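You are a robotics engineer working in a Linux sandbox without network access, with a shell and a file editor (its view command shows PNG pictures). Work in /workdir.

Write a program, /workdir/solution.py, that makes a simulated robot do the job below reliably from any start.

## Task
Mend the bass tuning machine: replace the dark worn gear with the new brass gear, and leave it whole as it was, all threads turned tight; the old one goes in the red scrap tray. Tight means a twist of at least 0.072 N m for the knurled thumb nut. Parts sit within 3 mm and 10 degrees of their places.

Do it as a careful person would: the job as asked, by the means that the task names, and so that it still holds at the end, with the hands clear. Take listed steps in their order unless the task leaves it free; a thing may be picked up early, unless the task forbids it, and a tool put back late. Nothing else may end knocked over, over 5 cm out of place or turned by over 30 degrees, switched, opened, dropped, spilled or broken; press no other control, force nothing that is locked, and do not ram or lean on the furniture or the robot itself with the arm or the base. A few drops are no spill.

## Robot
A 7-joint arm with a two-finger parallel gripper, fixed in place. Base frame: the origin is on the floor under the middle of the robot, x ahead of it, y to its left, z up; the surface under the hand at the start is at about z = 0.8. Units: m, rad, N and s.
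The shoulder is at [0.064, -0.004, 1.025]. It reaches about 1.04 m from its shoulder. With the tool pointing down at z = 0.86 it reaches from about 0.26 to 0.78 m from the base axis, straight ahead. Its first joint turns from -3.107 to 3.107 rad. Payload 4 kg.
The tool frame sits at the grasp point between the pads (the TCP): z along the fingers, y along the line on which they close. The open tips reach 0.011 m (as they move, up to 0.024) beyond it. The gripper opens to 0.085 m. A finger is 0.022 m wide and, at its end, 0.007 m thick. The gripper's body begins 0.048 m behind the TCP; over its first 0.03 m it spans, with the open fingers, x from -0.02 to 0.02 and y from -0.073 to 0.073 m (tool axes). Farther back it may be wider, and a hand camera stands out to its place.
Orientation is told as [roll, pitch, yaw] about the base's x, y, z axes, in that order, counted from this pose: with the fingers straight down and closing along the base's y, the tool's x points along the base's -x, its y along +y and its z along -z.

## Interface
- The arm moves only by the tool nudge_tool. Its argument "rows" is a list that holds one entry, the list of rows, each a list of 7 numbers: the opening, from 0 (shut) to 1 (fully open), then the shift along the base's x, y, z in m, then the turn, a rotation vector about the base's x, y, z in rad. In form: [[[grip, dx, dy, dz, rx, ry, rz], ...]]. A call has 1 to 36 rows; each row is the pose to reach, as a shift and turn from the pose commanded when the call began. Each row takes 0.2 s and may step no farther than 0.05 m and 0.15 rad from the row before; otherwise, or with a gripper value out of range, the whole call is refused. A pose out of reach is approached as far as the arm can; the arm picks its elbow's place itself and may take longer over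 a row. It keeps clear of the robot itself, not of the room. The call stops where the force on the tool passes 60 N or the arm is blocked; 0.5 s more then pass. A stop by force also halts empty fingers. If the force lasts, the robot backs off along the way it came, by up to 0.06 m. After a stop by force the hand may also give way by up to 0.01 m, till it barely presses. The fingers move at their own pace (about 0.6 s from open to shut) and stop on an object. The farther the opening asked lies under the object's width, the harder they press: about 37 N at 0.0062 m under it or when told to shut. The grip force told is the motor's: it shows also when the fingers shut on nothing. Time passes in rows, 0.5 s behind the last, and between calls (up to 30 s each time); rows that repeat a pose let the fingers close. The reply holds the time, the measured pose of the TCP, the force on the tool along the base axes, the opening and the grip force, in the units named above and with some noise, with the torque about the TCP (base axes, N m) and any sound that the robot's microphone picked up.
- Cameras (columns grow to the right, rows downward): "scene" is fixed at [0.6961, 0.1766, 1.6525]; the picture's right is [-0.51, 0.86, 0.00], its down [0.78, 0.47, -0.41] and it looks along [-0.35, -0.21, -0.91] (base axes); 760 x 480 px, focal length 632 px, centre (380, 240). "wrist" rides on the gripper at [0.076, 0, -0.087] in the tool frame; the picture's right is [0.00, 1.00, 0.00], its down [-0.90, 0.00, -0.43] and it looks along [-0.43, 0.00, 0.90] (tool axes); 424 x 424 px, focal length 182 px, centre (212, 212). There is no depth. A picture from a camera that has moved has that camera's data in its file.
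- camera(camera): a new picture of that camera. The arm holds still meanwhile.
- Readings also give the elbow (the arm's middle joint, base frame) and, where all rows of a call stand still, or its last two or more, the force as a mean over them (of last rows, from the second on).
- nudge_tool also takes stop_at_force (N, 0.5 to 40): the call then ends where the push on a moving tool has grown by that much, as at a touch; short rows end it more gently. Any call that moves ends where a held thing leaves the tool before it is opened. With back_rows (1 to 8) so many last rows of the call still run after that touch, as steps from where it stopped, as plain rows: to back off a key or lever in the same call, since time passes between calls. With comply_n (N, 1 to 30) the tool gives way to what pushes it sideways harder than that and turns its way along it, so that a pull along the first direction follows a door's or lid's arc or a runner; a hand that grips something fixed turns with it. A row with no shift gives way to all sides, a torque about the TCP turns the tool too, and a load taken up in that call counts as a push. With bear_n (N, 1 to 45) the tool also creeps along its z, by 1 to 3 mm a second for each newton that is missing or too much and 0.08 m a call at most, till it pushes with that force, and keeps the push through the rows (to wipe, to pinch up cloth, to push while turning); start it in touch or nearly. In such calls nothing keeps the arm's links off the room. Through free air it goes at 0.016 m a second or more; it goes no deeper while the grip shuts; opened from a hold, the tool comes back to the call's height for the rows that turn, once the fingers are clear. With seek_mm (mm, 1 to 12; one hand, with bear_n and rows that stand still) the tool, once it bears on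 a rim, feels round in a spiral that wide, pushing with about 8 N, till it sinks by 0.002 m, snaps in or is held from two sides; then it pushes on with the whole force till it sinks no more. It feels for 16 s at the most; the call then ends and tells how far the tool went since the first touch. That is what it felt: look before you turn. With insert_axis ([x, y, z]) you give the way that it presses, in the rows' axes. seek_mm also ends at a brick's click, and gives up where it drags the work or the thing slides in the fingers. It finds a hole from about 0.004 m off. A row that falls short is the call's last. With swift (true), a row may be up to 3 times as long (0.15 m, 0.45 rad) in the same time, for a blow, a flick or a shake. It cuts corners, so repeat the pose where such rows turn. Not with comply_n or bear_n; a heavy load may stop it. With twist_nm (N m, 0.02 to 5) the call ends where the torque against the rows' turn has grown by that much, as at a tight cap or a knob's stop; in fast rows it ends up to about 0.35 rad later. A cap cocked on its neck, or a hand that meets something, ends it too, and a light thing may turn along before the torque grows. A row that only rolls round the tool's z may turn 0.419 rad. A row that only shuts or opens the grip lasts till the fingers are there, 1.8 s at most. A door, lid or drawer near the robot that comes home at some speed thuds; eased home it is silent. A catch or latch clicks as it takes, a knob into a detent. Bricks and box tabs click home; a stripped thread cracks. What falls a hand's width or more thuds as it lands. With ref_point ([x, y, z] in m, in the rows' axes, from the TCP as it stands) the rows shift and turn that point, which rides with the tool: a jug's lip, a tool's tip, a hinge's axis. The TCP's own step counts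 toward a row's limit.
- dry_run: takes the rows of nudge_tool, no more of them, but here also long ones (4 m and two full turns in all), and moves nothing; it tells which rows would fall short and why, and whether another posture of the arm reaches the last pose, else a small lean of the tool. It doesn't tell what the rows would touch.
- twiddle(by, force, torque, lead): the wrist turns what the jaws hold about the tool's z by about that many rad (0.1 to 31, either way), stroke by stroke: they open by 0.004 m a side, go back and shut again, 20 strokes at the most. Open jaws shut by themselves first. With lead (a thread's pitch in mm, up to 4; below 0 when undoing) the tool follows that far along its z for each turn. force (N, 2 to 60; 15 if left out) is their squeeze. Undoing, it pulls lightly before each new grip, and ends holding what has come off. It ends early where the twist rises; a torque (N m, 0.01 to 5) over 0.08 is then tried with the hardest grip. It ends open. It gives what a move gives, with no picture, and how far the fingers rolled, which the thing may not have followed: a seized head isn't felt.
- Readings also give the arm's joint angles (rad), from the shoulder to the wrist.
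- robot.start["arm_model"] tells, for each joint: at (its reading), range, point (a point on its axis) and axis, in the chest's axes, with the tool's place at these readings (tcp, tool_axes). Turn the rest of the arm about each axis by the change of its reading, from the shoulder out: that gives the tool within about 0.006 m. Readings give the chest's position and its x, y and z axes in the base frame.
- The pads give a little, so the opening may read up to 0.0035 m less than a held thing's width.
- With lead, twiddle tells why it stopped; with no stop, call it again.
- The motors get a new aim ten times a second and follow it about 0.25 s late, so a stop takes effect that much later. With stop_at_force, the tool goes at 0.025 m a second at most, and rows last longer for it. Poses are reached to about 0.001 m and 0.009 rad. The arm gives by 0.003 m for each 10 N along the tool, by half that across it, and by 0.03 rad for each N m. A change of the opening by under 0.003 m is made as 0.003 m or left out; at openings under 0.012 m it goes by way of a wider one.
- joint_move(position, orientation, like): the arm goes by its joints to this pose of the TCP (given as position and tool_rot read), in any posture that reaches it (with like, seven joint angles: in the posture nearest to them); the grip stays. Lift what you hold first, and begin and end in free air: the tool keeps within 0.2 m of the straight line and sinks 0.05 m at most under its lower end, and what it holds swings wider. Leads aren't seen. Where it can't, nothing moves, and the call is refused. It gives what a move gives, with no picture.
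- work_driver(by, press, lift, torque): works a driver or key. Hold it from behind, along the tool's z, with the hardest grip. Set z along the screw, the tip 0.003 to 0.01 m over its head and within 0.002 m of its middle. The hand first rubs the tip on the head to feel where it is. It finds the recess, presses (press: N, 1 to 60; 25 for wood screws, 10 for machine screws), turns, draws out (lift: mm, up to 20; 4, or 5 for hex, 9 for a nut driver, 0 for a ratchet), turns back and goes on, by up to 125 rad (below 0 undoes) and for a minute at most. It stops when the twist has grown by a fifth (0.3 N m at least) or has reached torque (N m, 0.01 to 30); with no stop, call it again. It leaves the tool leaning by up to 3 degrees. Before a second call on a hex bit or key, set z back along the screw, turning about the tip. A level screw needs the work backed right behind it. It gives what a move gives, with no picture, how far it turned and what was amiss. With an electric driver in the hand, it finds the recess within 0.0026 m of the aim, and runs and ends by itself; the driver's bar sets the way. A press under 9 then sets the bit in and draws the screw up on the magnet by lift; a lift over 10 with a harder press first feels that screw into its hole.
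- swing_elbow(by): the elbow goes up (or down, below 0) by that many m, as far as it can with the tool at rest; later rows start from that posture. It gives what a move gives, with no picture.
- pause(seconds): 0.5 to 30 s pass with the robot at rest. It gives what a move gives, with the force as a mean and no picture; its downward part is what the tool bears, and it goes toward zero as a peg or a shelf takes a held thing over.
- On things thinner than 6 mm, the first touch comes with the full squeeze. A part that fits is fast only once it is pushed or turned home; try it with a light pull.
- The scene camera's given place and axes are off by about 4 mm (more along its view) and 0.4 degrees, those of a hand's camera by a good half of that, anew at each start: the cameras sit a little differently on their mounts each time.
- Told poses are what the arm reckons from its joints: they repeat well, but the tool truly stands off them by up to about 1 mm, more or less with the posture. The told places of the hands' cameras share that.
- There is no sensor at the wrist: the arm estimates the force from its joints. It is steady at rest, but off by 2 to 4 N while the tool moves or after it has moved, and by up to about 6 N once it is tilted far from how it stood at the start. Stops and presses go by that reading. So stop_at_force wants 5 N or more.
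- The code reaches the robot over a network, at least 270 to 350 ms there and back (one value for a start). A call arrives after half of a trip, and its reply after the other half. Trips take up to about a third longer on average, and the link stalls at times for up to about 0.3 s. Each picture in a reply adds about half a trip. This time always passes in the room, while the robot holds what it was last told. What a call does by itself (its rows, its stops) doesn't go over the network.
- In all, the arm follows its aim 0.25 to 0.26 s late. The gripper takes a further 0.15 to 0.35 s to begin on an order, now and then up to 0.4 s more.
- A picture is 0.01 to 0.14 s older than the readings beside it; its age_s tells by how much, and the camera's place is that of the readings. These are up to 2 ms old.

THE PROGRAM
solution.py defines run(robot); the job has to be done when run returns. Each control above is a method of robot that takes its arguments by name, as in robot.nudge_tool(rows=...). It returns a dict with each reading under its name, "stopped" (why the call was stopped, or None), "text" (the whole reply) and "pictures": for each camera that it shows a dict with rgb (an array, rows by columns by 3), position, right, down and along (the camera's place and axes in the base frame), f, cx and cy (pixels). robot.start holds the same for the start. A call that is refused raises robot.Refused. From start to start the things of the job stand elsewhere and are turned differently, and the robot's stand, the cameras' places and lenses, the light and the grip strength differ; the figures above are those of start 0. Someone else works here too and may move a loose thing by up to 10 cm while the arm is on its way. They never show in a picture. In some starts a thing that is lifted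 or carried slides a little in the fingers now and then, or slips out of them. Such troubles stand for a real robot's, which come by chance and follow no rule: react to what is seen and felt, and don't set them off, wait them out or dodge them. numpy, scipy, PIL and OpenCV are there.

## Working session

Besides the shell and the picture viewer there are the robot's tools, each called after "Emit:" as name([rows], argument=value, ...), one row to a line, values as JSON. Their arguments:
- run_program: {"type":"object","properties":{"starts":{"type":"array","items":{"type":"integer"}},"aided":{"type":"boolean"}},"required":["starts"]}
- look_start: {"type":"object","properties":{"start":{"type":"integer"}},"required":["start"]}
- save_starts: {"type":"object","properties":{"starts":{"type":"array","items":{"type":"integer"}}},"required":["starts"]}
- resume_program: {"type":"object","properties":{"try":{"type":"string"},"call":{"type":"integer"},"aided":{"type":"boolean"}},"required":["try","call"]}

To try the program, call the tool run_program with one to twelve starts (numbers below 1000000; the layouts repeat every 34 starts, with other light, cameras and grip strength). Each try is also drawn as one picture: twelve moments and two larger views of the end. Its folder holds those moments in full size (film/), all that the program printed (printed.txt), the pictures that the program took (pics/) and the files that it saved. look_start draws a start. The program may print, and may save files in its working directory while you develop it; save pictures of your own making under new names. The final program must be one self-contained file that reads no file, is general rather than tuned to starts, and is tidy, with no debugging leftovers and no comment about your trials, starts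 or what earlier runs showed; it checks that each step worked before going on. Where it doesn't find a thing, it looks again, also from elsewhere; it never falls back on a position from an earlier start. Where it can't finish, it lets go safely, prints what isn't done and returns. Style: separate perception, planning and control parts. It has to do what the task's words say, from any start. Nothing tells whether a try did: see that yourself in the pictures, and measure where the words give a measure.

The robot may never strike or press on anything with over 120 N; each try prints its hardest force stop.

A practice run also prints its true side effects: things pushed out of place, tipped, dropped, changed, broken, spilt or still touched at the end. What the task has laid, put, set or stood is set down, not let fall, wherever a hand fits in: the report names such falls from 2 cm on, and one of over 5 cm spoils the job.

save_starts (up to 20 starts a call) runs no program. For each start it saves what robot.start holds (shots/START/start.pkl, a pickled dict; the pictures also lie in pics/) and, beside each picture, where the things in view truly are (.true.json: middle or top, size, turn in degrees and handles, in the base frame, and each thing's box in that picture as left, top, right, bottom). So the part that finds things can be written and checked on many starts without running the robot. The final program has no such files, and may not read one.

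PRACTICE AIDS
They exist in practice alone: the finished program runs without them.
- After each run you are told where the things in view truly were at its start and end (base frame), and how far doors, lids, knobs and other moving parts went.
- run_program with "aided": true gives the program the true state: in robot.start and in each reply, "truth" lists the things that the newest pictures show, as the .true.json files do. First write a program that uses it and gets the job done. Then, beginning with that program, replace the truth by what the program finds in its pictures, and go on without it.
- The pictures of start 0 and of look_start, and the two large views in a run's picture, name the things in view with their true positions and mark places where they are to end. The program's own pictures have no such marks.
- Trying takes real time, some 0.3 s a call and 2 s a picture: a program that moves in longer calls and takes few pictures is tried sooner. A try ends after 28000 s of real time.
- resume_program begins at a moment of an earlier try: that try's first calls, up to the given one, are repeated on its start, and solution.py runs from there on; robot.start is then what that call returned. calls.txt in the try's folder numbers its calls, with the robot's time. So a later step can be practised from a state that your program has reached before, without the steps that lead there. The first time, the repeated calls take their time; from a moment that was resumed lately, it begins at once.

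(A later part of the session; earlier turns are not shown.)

Emit:
run_program(starts=[2,3,5,6,8,9,10,11,14,32], aided=true)

```text
start 2: the program ran to its end; ended at 712 s after 161 calls; force stops 0; side effects: none; picture: runs/014_start2/film.png
truly, at the start (base frame, m): new brass gear middle [0.312, -0.448, 0.805], turned -62.0 degrees; knurled thumb nut middle [0.378, -0.491, 0.864], turned -135.0 degrees; dark worn gear middle [0.378, -0.491, 0.848], turned -135.0 degrees; scrap top [0.554, -0.437, 0.804], turned -171.0 degrees
truly, at the end (base frame, m): new brass gear middle [0.378, -0.491, 0.848], turned -47.0 degrees; white thrust washer middle [0.378, -0.491, 0.856], turned -119.0 degrees; knurled thumb nut middle [0.378, -0.491, 0.864], turned -69.0 degrees; dark worn gear middle [0.522, -0.425, 0.808], turned -135.0 degrees; scrap top [0.554, -0.437, 0.804], turned -171.0 degrees; third tuning peg middle [0.506, -0.482, 0.833], turned to -0.0 degrees (shut 0.0, open 360.0); second tuning peg middle [0.53, -0.458, 0.833], turned to -0.0 degrees (shut 0.0, open 360.0); first tuning peg middle [0.554, -0.434, 0.833], turned to -0.0 degrees (shut 0.0, open 360.0); red scrap tray middle [0.554, -0.437, 0.81], turned -171.0 degrees; black test probe middle [0.442, -0.612, 0.806], turned -135.0 degrees; red test probe middle [0.386, -0.668, 0.806], turned -135.0 degrees; nine volt battery middle [0.282, -0.706, 0.808], turned 135.0 degrees; sixth tuning peg middle [0.579, -0.555, 0.833], turned to 0.0 degrees (shut 0.0, open 360.0); fifth tuning peg middle [0.603, -0.531, 0.833], turned to 0.0 degrees (shut 0.0, open 360.0); fourth tuning peg middle [0.627, -0.507, 0.833], turned to 0.0 degrees (shut 0.0, open 360.0); cork-faced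 neck rest middle [0.672, -0.389, 0.818], turned -135.0 degrees
truly, parts that move: third tuning peg turns from 0 (shut) to 360 (open) degrees: -0 at the start, -0 to -0 on the way, -0 at the end; second tuning peg turns from 0 (shut) to 360 (open) degrees: -0 at the start, -0 to -0 on the way, -0 at the end; first tuning peg turns from 0 (shut) to 360 (open) degrees: -0 at the start, -0 to -0 on the way, -0 at the end; sixth tuning peg turns from 0 (shut) to 360 (open) degrees: 0 at the start, 0 to 0 on the way, 0 at the end; fifth tuning peg turns from 0 (shut) to 360 (open) degrees: 0 at the start, 0 to 0 on the way, 0 at the end; fourth tuning peg turns from 0 (shut) to 360 (open) degrees: 0 at the start, 0 to 0 on the way, 0 at the end; first string post turns from 0 (shut) to 360 (open) degrees: -0 at the start, -0 to -0 on the way, -0 at the end; sixth string post turns from 0 (shut) to 360 (open) degrees: 0 at the start, 0 to 0 on the way, 0 at the end
Done: the brass gear is in, the nut is tight and the worn gear lies in the tray.

start 3: the program ran to its end; ended at 649 s after 146 calls; force stops 0; side effects: none; picture: runs/014_start3/film.png
truly, at the start (base frame, m): new brass gear middle [0.464, -0.24, 0.805], turned -51.0 degrees; knurled thumb nut middle [0.565, -0.08, 0.864], turned -90.0 degrees; dark worn gear middle [0.565, -0.08, 0.848], turned -90.0 degrees; scrap top [0.568, 0.211, 0.804], turned -94.0 degrees
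truly, at the end (base frame, m): new brass gear middle [0.565, -0.08, 0.848], turned -3.0 degrees; white thrust washer middle [0.565, -0.08, 0.856], turned -95.0 degrees; knurled thumb nut middle [0.565, -0.08, 0.864], turned 11.0 degrees; dark worn gear middle [0.568, 0.21, 0.808], turned -90.0 degrees; scrap top [0.568, 0.211, 0.804], turned -94.0 degrees; third tuning peg middle [0.648, 0.017, 0.833], turned to -0.0 degrees (shut 0.0, open 360.0); second tuning peg middle [0.648, 0.051, 0.833], turned to -0.0 degrees (shut 0.0, open 360.0); first tuning peg middle [0.648, 0.085, 0.833], turned to -0.0 degrees (shut 0.0, open 360.0); black test probe middle [0.695, -0.12, 0.806], turned -90.0 degrees; red test probe middle [0.695, -0.2, 0.806], turned -90.0 degrees; nine volt battery middle [0.648, -0.3, 0.808], turned 180.0 degrees; red scrap tray middle [0.568, 0.211, 0.81], turned -94.0 degrees; sixth tuning peg middle [0.752, 0.017, 0.833], turned to 0.0 degrees (shut 0.0, open 360.0); fifth tuning peg middle [0.752, 0.051, 0.833], turned to 0.0 degrees (shut 0.0, open 360.0); fourth tuning peg middle [0.752, 0.085, 0.833], turned to 0.0 degrees (shut 0.0, open 360.0); cork-faced neck rest middle [0.7, 0.2, 0.818], turned -90.0 degrees
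truly, parts that move: third tuning peg turns from 0 (shut) to 360 (open) degrees: -0 at the start, -0 to -0 on the way, -0 at the end; second tuning peg turns from 0 (shut) to 360 (open) degrees: -0 at the start, -0 to -0 on the way, -0 at the end; first tuning peg turns from 0 (shut) to 360 (open) degrees: -0 at the start, -0 to -0 on the way, -0 at the end; sixth tuning peg turns from 0 (shut) to 360 (open) degrees: 0 at the start, 0 to 0 on the way, 0 at the end; fifth tuning peg turns from 0 (shut) to 360 (open) degrees: 0 at the start, 0 to 0 on the way, 0 at the end; fourth tuning peg turns from 0 (shut) to 360 (open) degrees: 0 at the start, 0 to 0 on the way, 0 at the end; first string post turns from 0 (shut) to 360 (open) degrees: -0 at the start, -0 to -0 on the way, -0 at the end; sixth string post turns from 0 (shut) to 360 (open) degrees: 0 at the start, 0 to 0 on the way, 0 at the end
Done: the brass gear is in, the nut is tight and the worn gear lies in the tray.

start 5: the program ran to its end; ended at 672 s after 146 calls; force stops 0; side effects: none; picture: runs/014_start5/film.png
truly, at the start (base frame, m): new brass gear middle [0.622, -0.285, 0.805], turned 32.0 degrees; knurled thumb nut middle [0.715, -0.13, 0.864], turned -90.0 degrees; dark worn gear middle [0.715, -0.13, 0.848], turned -90.0 degrees; scrap top [0.708, 0.068, 0.804], turned -108.0 degrees; red scrap tray middle [0.708, 0.068, 0.81], turned -108.0 degrees
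truly, at the end (base frame, m): new brass gear middle [0.715, -0.13, 0.848], turned 88.0 degrees; white thrust washer middle [0.715, -0.13, 0.856], turned -86.0 degrees; knurled thumb nut middle [0.715, -0.13, 0.864], turned -168.0 degrees; dark worn gear middle [0.709, 0.067, 0.808], turned -90.0 degrees; scrap top [0.708, 0.068, 0.804], turned -108.0 degrees; third tuning peg middle [0.798, -0.033, 0.833], turned to -0.0 degrees (shut 0.0, open 360.0); red scrap tray middle [0.708, 0.068, 0.81], turned -108.0 degrees; second tuning peg middle [0.798, 0.001, 0.833], turned to -0.0 degrees (shut 0.0, open 360.0); first tuning peg middle [0.798, 0.035, 0.833], turned to -0.0 degrees (shut 0.0, open 360.0); black test probe middle [0.845, -0.17, 0.806], turned -90.0 degrees; red test probe middle [0.845, -0.25, 0.806], turned -90.0 degrees; nine volt battery middle [0.798, -0.35, 0.808], turned 180.0 degrees; sixth tuning peg middle [0.902, -0.033, 0.833], turned to 0.0 degrees (shut 0.0, open 360.0); cork-faced neck rest middle [0.85, 0.15, 0.818], turned -90.0 degrees
truly, parts that move: third tuning peg turns from 0 (shut) to 360 (open) degrees: -0 at the start, -0 to -0 on the way, -0 at the end; second tuning peg turns from 0 (shut) to 360 (open) degrees: -0 at the start, -0 to -0 on the way, -0 at the end; first tuning peg turns from 0 (shut) to 360 (open) degrees: -0 at the start, -0 to -0 on the way, -0 at the end; sixth tuning peg turns from 0 (shut) to 360 (open) degrees: 0 at the start, 0 to 0 on the way, 0 at the end; fifth tuning peg turns from 0 (shut) to 360 (open) degrees: 0 at the start, 0 to 0 on the way, 0 at the end; fourth tuning peg turns from 0 (shut) to 360 (open) degrees: 0 at the start, 0 to 0 on the way, 0 at the end; first string post turns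 from 0 (shut) to 360 (open) degrees: -0 at the start, -0 to -0 on the way, -0 at the end; sixth string post turns from 0 (shut) to 360 (open) degrees: 0 at the start, 0 to 0 on the way, 0 at the end
Done: the brass gear is in, the nut is tight and the worn gear lies in the tray.

start 6: the program ran to its end; ended at 701 s after 166 calls; force stops 0; side effects: none; picture: runs/014_start6/film.png
truly, at the start (base frame, m): new brass gear middle [0.739, -0.255, 0.805], turned -97.0 degrees; knurled thumb nut middle [0.665, -0.08, 0.864], turned -90.0 degrees; dark worn gear middle [0.665, -0.08, 0.848], turned -90.0 degrees; scrap top [0.669, 0.192, 0.804], turned -99.0 degrees; third tuning peg middle [0.748, 0.017, 0.833], turned to -0.0 degrees (shut 0.0, open 360.0); second tuning peg middle [0.748, 0.051, 0.833], turned to -0.0 degrees (shut 0.0, open 360.0); first tuning peg middle [0.748, 0.085, 0.833], turned to -0.0 degrees (shut 0.0, open 360.0); black test probe middle [0.795, -0.12, 0.806], turned -90.0 degrees; nine volt battery middle [0.748, -0.3, 0.808], turned 180.0 degrees; red test probe middle [0.795, -0.2, 0.806], turned -90.0 degrees; red scrap tray middle [0.669, 0.192, 0.81], turned -99.0 degrees
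truly, at the end (base frame, m): new brass gear middle [0.665, -0.08, 0.848], turned -3.0 degrees; white thrust washer middle [0.665, -0.081, 0.856], turned -93.0 degrees; knurled thumb nut middle [0.665, -0.08, 0.864], turned -163.0 degrees; dark worn gear middle [0.671, 0.198, 0.808], turned -90.0 degrees; scrap top [0.669, 0.192, 0.804], turned -99.0 degrees; third tuning peg middle [0.748, 0.017, 0.833], turned to -0.0 degrees (shut 0.0, open 360.0); second tuning peg middle [0.748, 0.051, 0.833], turned to -0.0 degrees (shut 0.0, open 360.0); first tuning peg middle [0.748, 0.085, 0.833], turned to -0.0 degrees (shut 0.0, open 360.0); black test probe middle [0.795, -0.12, 0.806], turned -90.0 degrees; red test probe middle [0.795, -0.2, 0.806], turned -90.0 degrees; red scrap tray middle [0.669, 0.192, 0.81], turned -99.0 degrees; nine volt battery middle [0.748, -0.3, 0.808], turned 180.0 degrees; sixth tuning peg middle [0.852, 0.017, 0.833], turned to 0.0 degrees (shut 0.0, open 360.0); fifth tuning peg middle [0.852, 0.051, 0.833], turned to 0.0 degrees (shut 0.0, open 360.0); fourth tuning peg middle [0.852, 0.085, 0.833], turned to 0.0 degrees (shut 0.0, open 360.0); cork-faced neck rest middle [0.8, 0.2, 0.818], turned -90.0 degrees
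truly, parts that move: third tuning peg turns from 0 (shut) to 360 (open) degrees: -0 at the start, -0 to -0 on the way, -0 at the end; second tuning peg turns from 0 (shut) to 360 (open) degrees: -0 at the start, -0 to -0 on the way, -0 at the end; first tuning peg turns from 0 (shut) to 360 (open) degrees: -0 at the start, -0 to -0 on the way, -0 at the end; sixth tuning peg turns from 0 (shut) to 360 (open) degrees: 0 at the start, 0 to 0 on the way, 0 at the end; fifth tuning peg turns from 0 (shut) to 360 (open) degrees: 0 at the start, 0 to 0 on the way, 0 at the end; fourth tuning peg turns from 0 (shut) to 360 (open) degrees: 0 at the start, 0 to 0 on the way, 0 at the end; first string post turns from 0 (shut) to 360 (open) degrees: -0 at the start, -0 to -0 on the way, -0 at the end; sixth string post turns from 0 (shut) to 360 (open) degrees: 0 at the start, 0 to 0 on the way, 0 at the end
Done: the brass gear is in, the nut is tight and the worn gear lies in the tray.

start 8: the program ran to its end; ended at 784 s after 220 calls; force stops 0; side effects: none; picture: runs/014_start8/film.png
truly, at the start (base frame, m): new brass gear middle [0.555, -0.119, 0.805], turned -30.0 degrees; knurled thumb nut middle [0.665, -0.08, 0.864], turned -90.0 degrees; dark worn gear middle [0.665, -0.08, 0.848], turned -90.0 degrees; scrap top [0.677, 0.195, 0.804], turned -79.0 degrees
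truly, at the end (base frame, m): new brass gear middle [0.665, -0.08, 0.848], turned -1.0 degrees; white thrust washer middle [0.665, -0.08, 0.856], turned -86.0 degrees; knurled thumb nut middle [0.665, -0.08, 0.864], turned -34.0 degrees; dark worn gear middle [0.675, 0.208, 0.808], turned -90.0 degrees; scrap top [0.677, 0.195, 0.804], turned -79.0 degrees; second tuning peg middle [0.748, 0.051, 0.833], turned to -0.0 degrees (shut 0.0, open 360.0); first tuning peg middle [0.748, 0.085, 0.833], turned to -0.0 degrees (shut 0.0, open 360.0); black test probe middle [0.795, -0.12, 0.806], turned -90.0 degrees; red test probe middle [0.795, -0.2, 0.806], turned -90.0 degrees; red scrap tray middle [0.677, 0.195, 0.81], turned -79.0 degrees; nine volt battery middle [0.748, -0.3, 0.808], turned -180.0 degrees; sixth tuning peg middle [0.852, 0.017, 0.833], turned to 0.0 degrees (shut 0.0, open 360.0); fifth tuning peg middle [0.852, 0.051, 0.833], turned to 0.0 degrees (shut 0.0, open 360.0); fourth tuning peg middle [0.852, 0.085, 0.833], turned to 0.0 degrees (shut 0.0, open 360.0); cork-faced neck rest middle [0.8, 0.2, 0.818], turned -90.0 degrees
truly, parts that move: third tuning peg turns from 0 (shut) to 360 (open) degrees: -0 at the start, -0 to -0 on the way, -0 at the end; second tuning peg turns from 0 (shut) to 360 (open) degrees: -0 at the start, -0 to -0 on the way, -0 at the end; first tuning peg turns from 0 (shut) to 360 (open) degrees: -0 at the start, -0 to -0 on the way, -0 at the end; sixth tuning peg turns from 0 (shut) to 360 (open) degrees: 0 at the start, 0 to 0 on the way, 0 at the end; fifth tuning peg turns from 0 (shut) to 360 (open) degrees: 0 at the start, 0 to 0 on the way, 0 at the end; fourth tuning peg turns from 0 (shut) to 360 (open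) degrees: 0 at the start, 0 to 0 on the way, 0 at the end; third string post turns from 0 (shut) to 360 (open) degrees: -0 at the start, -0 to -0 on the way, -0 at the end; first string post turns from 0 (shut) to 360 (open) degrees: -0 at the start, -0 to -0 on the way, -0 at the end
Done: the brass gear is in, the nut is tight and the worn gear lies in the tray.

start 9: the program ran to its end; ended at 674 s after 181 calls; force stops 0; side effects: none; picture: runs/014_start9/film.png
truly, at the start (base frame, m): new brass gear middle [0.636, -0.105, 0.805], turned -130.0 degrees; white thrust washer middle [0.665, 0.02, 0.856], turned -90.0 degrees; knurled thumb nut middle [0.665, 0.02, 0.864], turned -90.0 degrees; dark worn gear middle [0.665, 0.02, 0.848], turned -90.0 degrees; scrap top [0.714, 0.163, 0.804], turned -59.0 degrees; nine volt battery middle [0.748, -0.2, 0.808], turned -180.0 degrees; white index card middle [0.73, -0.34, 0.8], turned -90.0 degrees
truly, at the end (base frame, m): new brass gear middle [0.665, 0.02, 0.849], turned -180.0 degrees; white thrust washer middle [0.665, 0.02, 0.856], turned -100.0 degrees; knurled thumb nut middle [0.906, -0.031, 0.805], turned 127.0 degrees; dark worn gear middle [0.703, 0.174, 0.808], turned -90.0 degrees; scrap top [0.714, 0.163, 0.804], turned -59.0 degrees; third tuning peg middle [0.748, 0.117, 0.833], turned to -0.0 degrees (shut 0.0, open 360.0); red scrap tray middle [0.714, 0.163, 0.81], turned -59.0 degrees; second tuning peg middle [0.748, 0.151, 0.833], turned to -0.0 degrees (shut 0.0, open 360.0); first tuning peg middle [0.748, 0.185, 0.833], turned to -0.0 degrees (shut 0.0, open 360.0); black test probe middle [0.795, -0.02, 0.806], turned -90.0 degrees; red test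 probe middle [0.795, -0.1, 0.806], turned -90.0 degrees; nine volt battery middle [0.748, -0.2, 0.808], turned -180.0 degrees; sixth tuning peg middle [0.852, 0.117, 0.833], turned to 0.0 degrees (shut 0.0, open 360.0); fifth tuning peg middle [0.852, 0.151, 0.833], turned to 0.0 degrees (shut 0.0, open 360.0); fourth tuning peg middle [0.852, 0.185, 0.833], turned to 0.0 degrees (shut 0.0, open 360.0); cork-faced neck rest middle [0.8, 0.3, 0.818], turned -90.0 degrees
truly, parts that move: third tuning peg turns from 0 (shut) to 360 (open) degrees: -0 at the start, -0 to -0 on the way, -0 at the end; second tuning peg turns from 0 (shut) to 360 (open) degrees: -0 at the start, -0 to -0 on the way, -0 at the end; first tuning peg turns from 0 (shut) to 360 (open) degrees: -0 at the start, -0 to -0 on the way, -0 at the end; sixth tuning peg turns from 0 (shut) to 360 (open) degrees: 0 at the start, 0 to 0 on the way, 0 at the end; fifth tuning peg turns from 0 (shut) to 360 (open) degrees: 0 at the start, 0 to 0 on the way, 0 at the end; fourth tuning peg turns from 0 (shut) to 360 (open) degrees: 0 at the start, 0 to 0 on the way, 0 at the end; third string post turns from 0 (shut) to 360 (open) degrees: -0 at the start, -0 to -0 on the way, -0 at the end; second string post turns from 0 (shut) to 360 (open) degrees: -0 at the start, -0 to -0 on the way, -0 at the end
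Stopped: the thumb nut is nowhere to be seen. Not done: fit the thumb nut and turn it tight.

start 10: the program ran to its end; ended at 751 s after 186 calls; force stops 0; side effects: none; picture: runs/014_start10/film.png
truly, at the start (base frame, m): new brass gear middle [0.801, -0.297, 0.805], turned -9.0 degrees; white thrust washer middle [0.715, -0.13, 0.856], turned -90.0 degrees; knurled thumb nut middle [0.715, -0.13, 0.864], turned -90.0 degrees; dark worn gear middle [0.715, -0.13, 0.848], turned -90.0 degrees; scrap top [0.729, 0.075, 0.804], turned -80.0 degrees
truly, at the end (base frame, m): new brass gear middle [0.715, -0.13, 0.848], turned -2.0 degrees; white thrust washer middle [0.715, -0.131, 0.856], turned -72.0 degrees; knurled thumb nut middle [0.715, -0.13, 0.864], turned -105.0 degrees; dark worn gear middle [0.729, 0.074, 0.808], turned -90.0 degrees; scrap top [0.729, 0.075, 0.804], turned -80.0 degrees; third tuning peg middle [0.798, -0.033, 0.833], turned to -0.0 degrees (shut 0.0, open 360.0); second tuning peg middle [0.798, 0.001, 0.833], turned to -0.0 degrees (shut 0.0, open 360.0); red scrap tray middle [0.729, 0.075, 0.81], turned -80.0 degrees; first tuning peg middle [0.798, 0.035, 0.833], turned to -0.0 degrees (shut 0.0, open 360.0); black test probe middle [0.845, -0.17, 0.806], turned -90.0 degrees; red test probe middle [0.845, -0.25, 0.806], turned -90.0 degrees; nine volt battery middle [0.798, -0.35, 0.808], turned 180.0 degrees; cork-faced neck rest middle [0.85, 0.15, 0.818], turned -90.0 degrees
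truly, parts that move: third tuning peg turns from 0 (shut) to 360 (open) degrees: -0 at the start, -0 to -0 on the way, -0 at the end; second tuning peg turns from 0 (shut) to 360 (open) degrees: -0 at the start, -0 to -0 on the way, -0 at the end; first tuning peg turns from 0 (shut) to 360 (open) degrees: -0 at the start, -0 to -0 on the way, -0 at the end; sixth tuning peg turns from 0 (shut) to 360 (open) degrees: 0 at the start, 0 to 0 on the way, 0 at the end; fifth tuning peg turns from 0 (shut) to 360 (open) degrees: 0 at the start, 0 to 0 on the way, 0 at the end; fourth tuning peg turns from 0 (shut) to 360 (open) degrees: 0 at the start, 0 to 0 on the way, 0 at the end; third string post turns from 0 (shut) to 360 (open) degrees: -0 at the start, -0 to -0 on the way, -0 at the end; first string post turns from 0 (shut) to 360 (open) degrees: -0 at the start, -0 to -0 on the way, -0 at the end
Done: the brass gear is in, the nut is tight and the worn gear lies in the tray.

start 11: the program ran to its end; ended at 672 s after 144 calls; force stops 0; side effects: none; picture: runs/014_start11/film.png
truly, at the start (base frame, m): new brass gear middle [0.646, 0.3, 0.805], turned 114.0 degrees; knurled thumb nut middle [0.562, 0.379, 0.864], turned -45.0 degrees; dark worn gear middle [0.562, 0.379, 0.848], turned -45.0 degrees; scrap top [0.436, 0.506, 0.804], turned -30.0 degrees; red scrap tray middle [0.436, 0.506, 0.81], turned -30.0 degrees; first tuning peg middle [0.504, 0.554, 0.833], turned to -0.0 degrees (shut 0.0, open 360.0); second tuning peg middle [0.528, 0.53, 0.833], turned to -0.0 degrees (shut 0.0, open 360.0); third tuning peg middle [0.552, 0.506, 0.833], turned to -0.0 degrees (shut 0.0, open 360.0); cork-faced neck rest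 middle [0.459, 0.672, 0.818], turned -45.0 degrees
truly, at the end (base frame, m): new brass gear middle [0.562, 0.379, 0.848], turned 43.0 degrees; white thrust washer middle [0.563, 0.378, 0.856], turned -18.0 degrees; knurled thumb nut middle [0.562, 0.379, 0.864], turned 69.0 degrees; dark worn gear middle [0.432, 0.51, 0.808], turned -45.0 degrees; scrap top [0.436, 0.506, 0.804], turned -30.0 degrees; third tuning peg middle [0.552, 0.506, 0.833], turned to -0.0 degrees (shut 0.0, open 360.0); red scrap tray middle [0.436, 0.506, 0.81], turned -30.0 degrees; second tuning peg middle [0.528, 0.53, 0.833], turned to -0.0 degrees (shut 0.0, open 360.0); first tuning peg middle [0.504, 0.554, 0.833], turned to -0.0 degrees (shut 0.0, open 360.0); black test probe middle [0.682, 0.442, 0.806], turned -45.0 degrees; red test probe middle [0.739, 0.386, 0.806], turned -45.0 degrees; nine volt battery middle [0.776, 0.282, 0.808], turned -135.0 degrees; sixth tuning peg middle [0.625, 0.579, 0.833], turned to 0.0 degrees (shut 0.0, open 360.0); fifth tuning peg middle [0.601, 0.603, 0.833], turned to 0.0 degrees (shut 0.0, open 360.0); fourth tuning peg middle [0.577, 0.627, 0.833], turned to 0.0 degrees (shut 0.0, open 360.0); cork-faced neck rest middle [0.459, 0.672, 0.818], turned -45.0 degrees
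truly, parts that move: first tuning peg turns from 0 (shut) to 360 (open) degrees: -0 at the start, -0 to -0 on the way, -0 at the end; second tuning peg turns from 0 (shut) to 360 (open) degrees: -0 at the start, -0 to -0 on the way, -0 at the end; third tuning peg turns from 0 (shut) to 360 (open) degrees: -0 at the start, -0 to -0 on the way, -0 at the end; sixth tuning peg turns from 0 (shut) to 360 (open) degrees: 0 at the start, 0 to 0 on the way, 0 at the end; fifth tuning peg turns from 0 (shut) to 360 (open) degrees: 0 at the start, 0 to 0 on the way, 0 at the end; fourth tuning peg turns from 0 (shut) to 360 (open) degrees: 0 at the start, 0 to 0 on the way, 0 at the end; third string post turns from 0 (shut) to 360 (open) degrees: -0 at the start, -0 to -0 on the way, -0 at the end; first string post turns from 0 (shut) to 360 (open) degrees: -0 at the start, -0 to -0 on the way, -0 at the end
Done: the brass gear is in, the nut is tight and the worn gear lies in the tray.

start 14: the program ran to its end; ended at 668 s after 162 calls; force stops 0; side effects: none; picture: runs/014_start14/film.png
truly, at the start (base frame, m): new brass gear middle [0.501, 0.065, 0.805], turned 170.0 degrees; white thrust washer middle [0.615, 0.07, 0.856], turned -90.0 degrees; knurled thumb nut middle [0.615, 0.07, 0.864], turned -90.0 degrees; dark worn gear middle [0.615, 0.07, 0.848], turned -90.0 degrees; scrap top [0.695, 0.194, 0.804], turned -82.0 degrees; first tuning peg middle [0.698, 0.235, 0.833], turned to -0.0 degrees (shut 0.0, open 360.0); second tuning peg middle [0.698, 0.201, 0.833], turned to -0.0 degrees (shut 0.0, open 360.0); third tuning peg middle [0.698, 0.167, 0.833], turned to -0.0 degrees (shut 0.0, open 360.0); red scrap tray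 middle [0.695, 0.194, 0.81], turned -82.0 degrees; cork-faced neck rest middle [0.75, 0.35, 0.818], turned -90.0 degrees; fourth tuning peg middle [0.802, 0.235, 0.833], turned to 0.0 degrees (shut 0.0, open 360.0); fifth tuning peg middle [0.802, 0.201, 0.833], turned to 0.0 degrees (shut 0.0, open 360.0); sixth tuning peg middle [0.802, 0.167, 0.833], turned to 0.0 degrees (shut 0.0, open 360.0); black test probe middle [0.745, 0.03, 0.806], turned -90.0 degrees
truly, at the end (base frame, m): new brass gear middle [0.615, 0.07, 0.848], turned 178.0 degrees; white thrust washer middle [0.615, 0.069, 0.856], turned -89.0 degrees; knurled thumb nut middle [0.615, 0.07, 0.864], turned -10.0 degrees; dark worn gear middle [0.674, 0.202, 0.808], turned -89.0 degrees; scrap top [0.695, 0.194, 0.804], turned -82.0 degrees; third tuning peg middle [0.698, 0.167, 0.833], turned to -0.0 degrees (shut 0.0, open 360.0); second tuning peg middle [0.698, 0.201, 0.833], turned to -0.0 degrees (shut 0.0, open 360.0); red scrap tray middle [0.695, 0.194, 0.81], turned -82.0 degrees; first tuning peg middle [0.698, 0.235, 0.833], turned to -0.0 degrees (shut 0.0, open 360.0); black test probe middle [0.745, 0.03, 0.806], turned -90.0 degrees; red test probe middle [0.745, -0.05, 0.806], turned -90.0 degrees; nine volt battery middle [0.698, -0.15, 0.808], turned 180.0 degrees; sixth tuning peg middle [0.802, 0.167, 0.833], turned to 0.0 degrees (shut 0.0, open 360.0); fifth tuning peg middle [0.802, 0.201, 0.833], turned to 0.0 degrees (shut 0.0, open 360.0); fourth tuning peg middle [0.802, 0.235, 0.833], turned to 0.0 degrees (shut 0.0, open 360.0); cork-faced neck rest middle [0.75, 0.35, 0.818], turned -90.0 degrees
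truly, parts that move: first tuning peg turns from 0 (shut) to 360 (open) degrees: -0 at the start, -0 to -0 on the way, -0 at the end; second tuning peg turns from 0 (shut) to 360 (open) degrees: -0 at the start, -0 to -0 on the way, -0 at the end; third tuning peg turns from 0 (shut) to 360 (open) degrees: -0 at the start, -0 to -0 on the way, -0 at the end; fourth tuning peg turns from 0 (shut) to 360 (open) degrees: 0 at the start, 0 to 0 on the way, 0 at the end; fifth tuning peg turns from 0 (shut) to 360 (open) degrees: 0 at the start, 0 to 0 on the way, 0 at the end; sixth tuning peg turns from 0 (shut) to 360 (open) degrees: 0 at the start, 0 to 0 on the way, 0 at the end; third string post turns from 0 (shut) to 360 (open) degrees: -0 at the start, -0 to -0 on the way, -0 at the end; second string post turns from 0 (shut) to 360 (open) degrees: -0 at the start, -0 to -0 on the way, -0 at the end
Done: the brass gear is in, the nut is tight and the worn gear lies in the tray.

start 32: the program ran to its end; ended at 681 s after 159 calls; force stops 0; side effects: none; picture: runs/014_start32/film.png
truly, at the start (base frame, m): new brass gear middle [0.659, -0.237, 0.805], turned 175.0 degrees; white thrust washer middle [0.665, -0.13, 0.856], turned -90.0 degrees; knurled thumb nut middle [0.665, -0.13, 0.864], turned -90.0 degrees; dark worn gear middle [0.665, -0.13, 0.848], turned -90.0 degrees; scrap top [0.701, 0.018, 0.804], turned -93.0 degrees; red scrap tray middle [0.701, 0.018, 0.81], turned -93.0 degrees; first tuning peg middle [0.748, 0.035, 0.833], turned to -0.0 degrees (shut 0.0, open 360.0)
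truly, at the end (base frame, m): new brass gear middle [0.665, -0.131, 0.848], turned -92.0 degrees; white thrust washer middle [0.665, -0.131, 0.856], turned -92.0 degrees; knurled thumb nut middle [0.665, -0.13, 0.864], turned -153.0 degrees; dark worn gear middle [0.699, 0.004, 0.808], turned -90.0 degrees; scrap top [0.701, 0.018, 0.804], turned -93.0 degrees; third tuning peg middle [0.748, -0.033, 0.833], turned to -0.0 degrees (shut 0.0, open 360.0); red scrap tray middle [0.701, 0.018, 0.81], turned -93.0 degrees; second tuning peg middle [0.748, 0.001, 0.833], turned to -0.0 degrees (shut 0.0, open 360.0); first tuning peg middle [0.748, 0.035, 0.833], turned to -0.0 degrees (shut 0.0, open 360.0); black test probe middle [0.795, -0.17, 0.806], turned -90.0 degrees; red test probe middle [0.795, -0.25, 0.806], turned -90.0 degrees; nine volt battery middle [0.748, -0.35, 0.808], turned 180.0 degrees; sixth tuning peg middle [0.852, -0.033, 0.833], turned to 0.0 degrees (shut 0.0, open 360.0); fifth tuning peg middle [0.852, 0.001, 0.833], turned to 0.0 degrees (shut 0.0, open 360.0); fourth tuning peg middle [0.852, 0.035, 0.833], turned to 0.0 degrees (shut 0.0, open 360.0); cork-faced neck rest middle [0.8, 0.15, 0.818], turned -90.0 degrees
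truly, parts that move: first tuning peg turns from 0 (shut) to 360 (open) degrees: -0 at the start, -0 to -0 on the way, -0 at the end; third tuning peg turns from 0 (shut) to 360 (open) degrees: -0 at the start, -0 to -0 on the way, -0 at the end; second tuning peg turns from 0 (shut) to 360 (open) degrees: -0 at the start, -0 to -0 on the way, -0 at the end; sixth tuning peg turns from 0 (shut) to 360 (open) degrees: 0 at the start, 0 to 0 on the way, 0 at the end; fifth tuning peg turns from 0 (shut) to 360 (open) degrees: 0 at the start, 0 to 0 on the way, 0 at the end; fourth tuning peg turns from 0 (shut) to 360 (open) degrees: 0 at the start, 0 to 0 on the way, 0 at the end; first string post turns from 0 (shut) to 360 (open) degrees: -0 at the start, -0 to -0 on the way, -0 at the end; sixth string post turns from 0 (shut) to 360 (open) degrees: 0 at the start, 0 to 0 on the way, 0 at the end
Done: the brass gear is in, the nut is tight and the worn gear lies in the tray.
```

```bash
cd /workdir/dev; python sm.py 014
```

```text
014_start2 picks 4 trays 1 feel 70.5 70.0 59.4 53.5 53.4 59.6 70.2 | ih(1.1,0.1,0°) seek#94[brass] ih(1.3,-0.2) seek#128[washer] ih(0.5,0.1)
014_start3 picks 3 trays 1 feel 70.3 70.0 59.2 53.0 53.1 58.9 69.7 | ih(0.4,-0.2,1°) ih(1.6,-0.2) seek#113[washer] ih(1.3,0.0)
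014_start5 picks 3 trays 1 feel 70.5 69.7 59.2 53.2 52.9 59.2 69.6 | ih(0.6,0.0,1°) ih(0.5,0.6) ih(0.9,-0.3)
014_start6 picks 4 trays 1 feel 70.2 70.0 59.2 53.3 53.2 59.1 69.9 | ih(2.1,0.1,1°) seek#111[brass] ih(0.5,0.4) ih(0.5,0.3)
014_start8 picks 3 trays 3 feel 70.2 70.0 73.8 70.0 76.6 59.4 67.4 59.2 73.7 68.2 59.2 53.2 53.3 59.0 70.1 | drop#24 drop#65 drop#79 drop#93 ih(0.5,0.1,1°) ih(0.5,-0.0) ih(0.3,-0.1)
014_start9 picks 3 trays 1 feel 70.6 70.0 59.1 53.2 53.2 59.0 59.1 59.0 59.1 59.2 | ih(0.4,0.3,1°) ih(0.7,0.5) ih(2.5,0.6) drop#150 !! find_loose Failure('the thumb nut is nowhere to be seen') !! pick_up Failure('the thumb nut is nowhere to be seen') !! fit Failure('the thumb nut is nowhere to be seen')
014_start10 picks 6 trays 1 feel 70.4 70.0 59.3 53.3 53.3 59.3 70.0 | SLIP#32off [nut] drop#32 ih(0.7,0.4,1°) ih(1.3,0.1) ih(0.8,0.5)
014_start11 picks 3 trays 1 feel 70.2 70.2 59.3 53.2 53.1 59.2 70.0 | ih(-0.1,0.4,1°) ih(0.4,0.2) ih(1.7,1.2)
014_start14 picks 4 trays 1 feel 69.7 70.2 59.4 53.6 53.4 59.2 70.1 | SLIP#88fit [brass] drop#88 ih(2.4,1.6,1°) seek#107[brass] ih(0.5,0.4) ih(0.3,0.3)
014_start32 picks 4 trays 1 feel 70.3 70.0 59.3 53.3 53.1 59.3 69.9 | ih(0.9,0.3,2°) seek#94[brass] ih(0.2,-0.4) ih(-0.1,0.2)
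```

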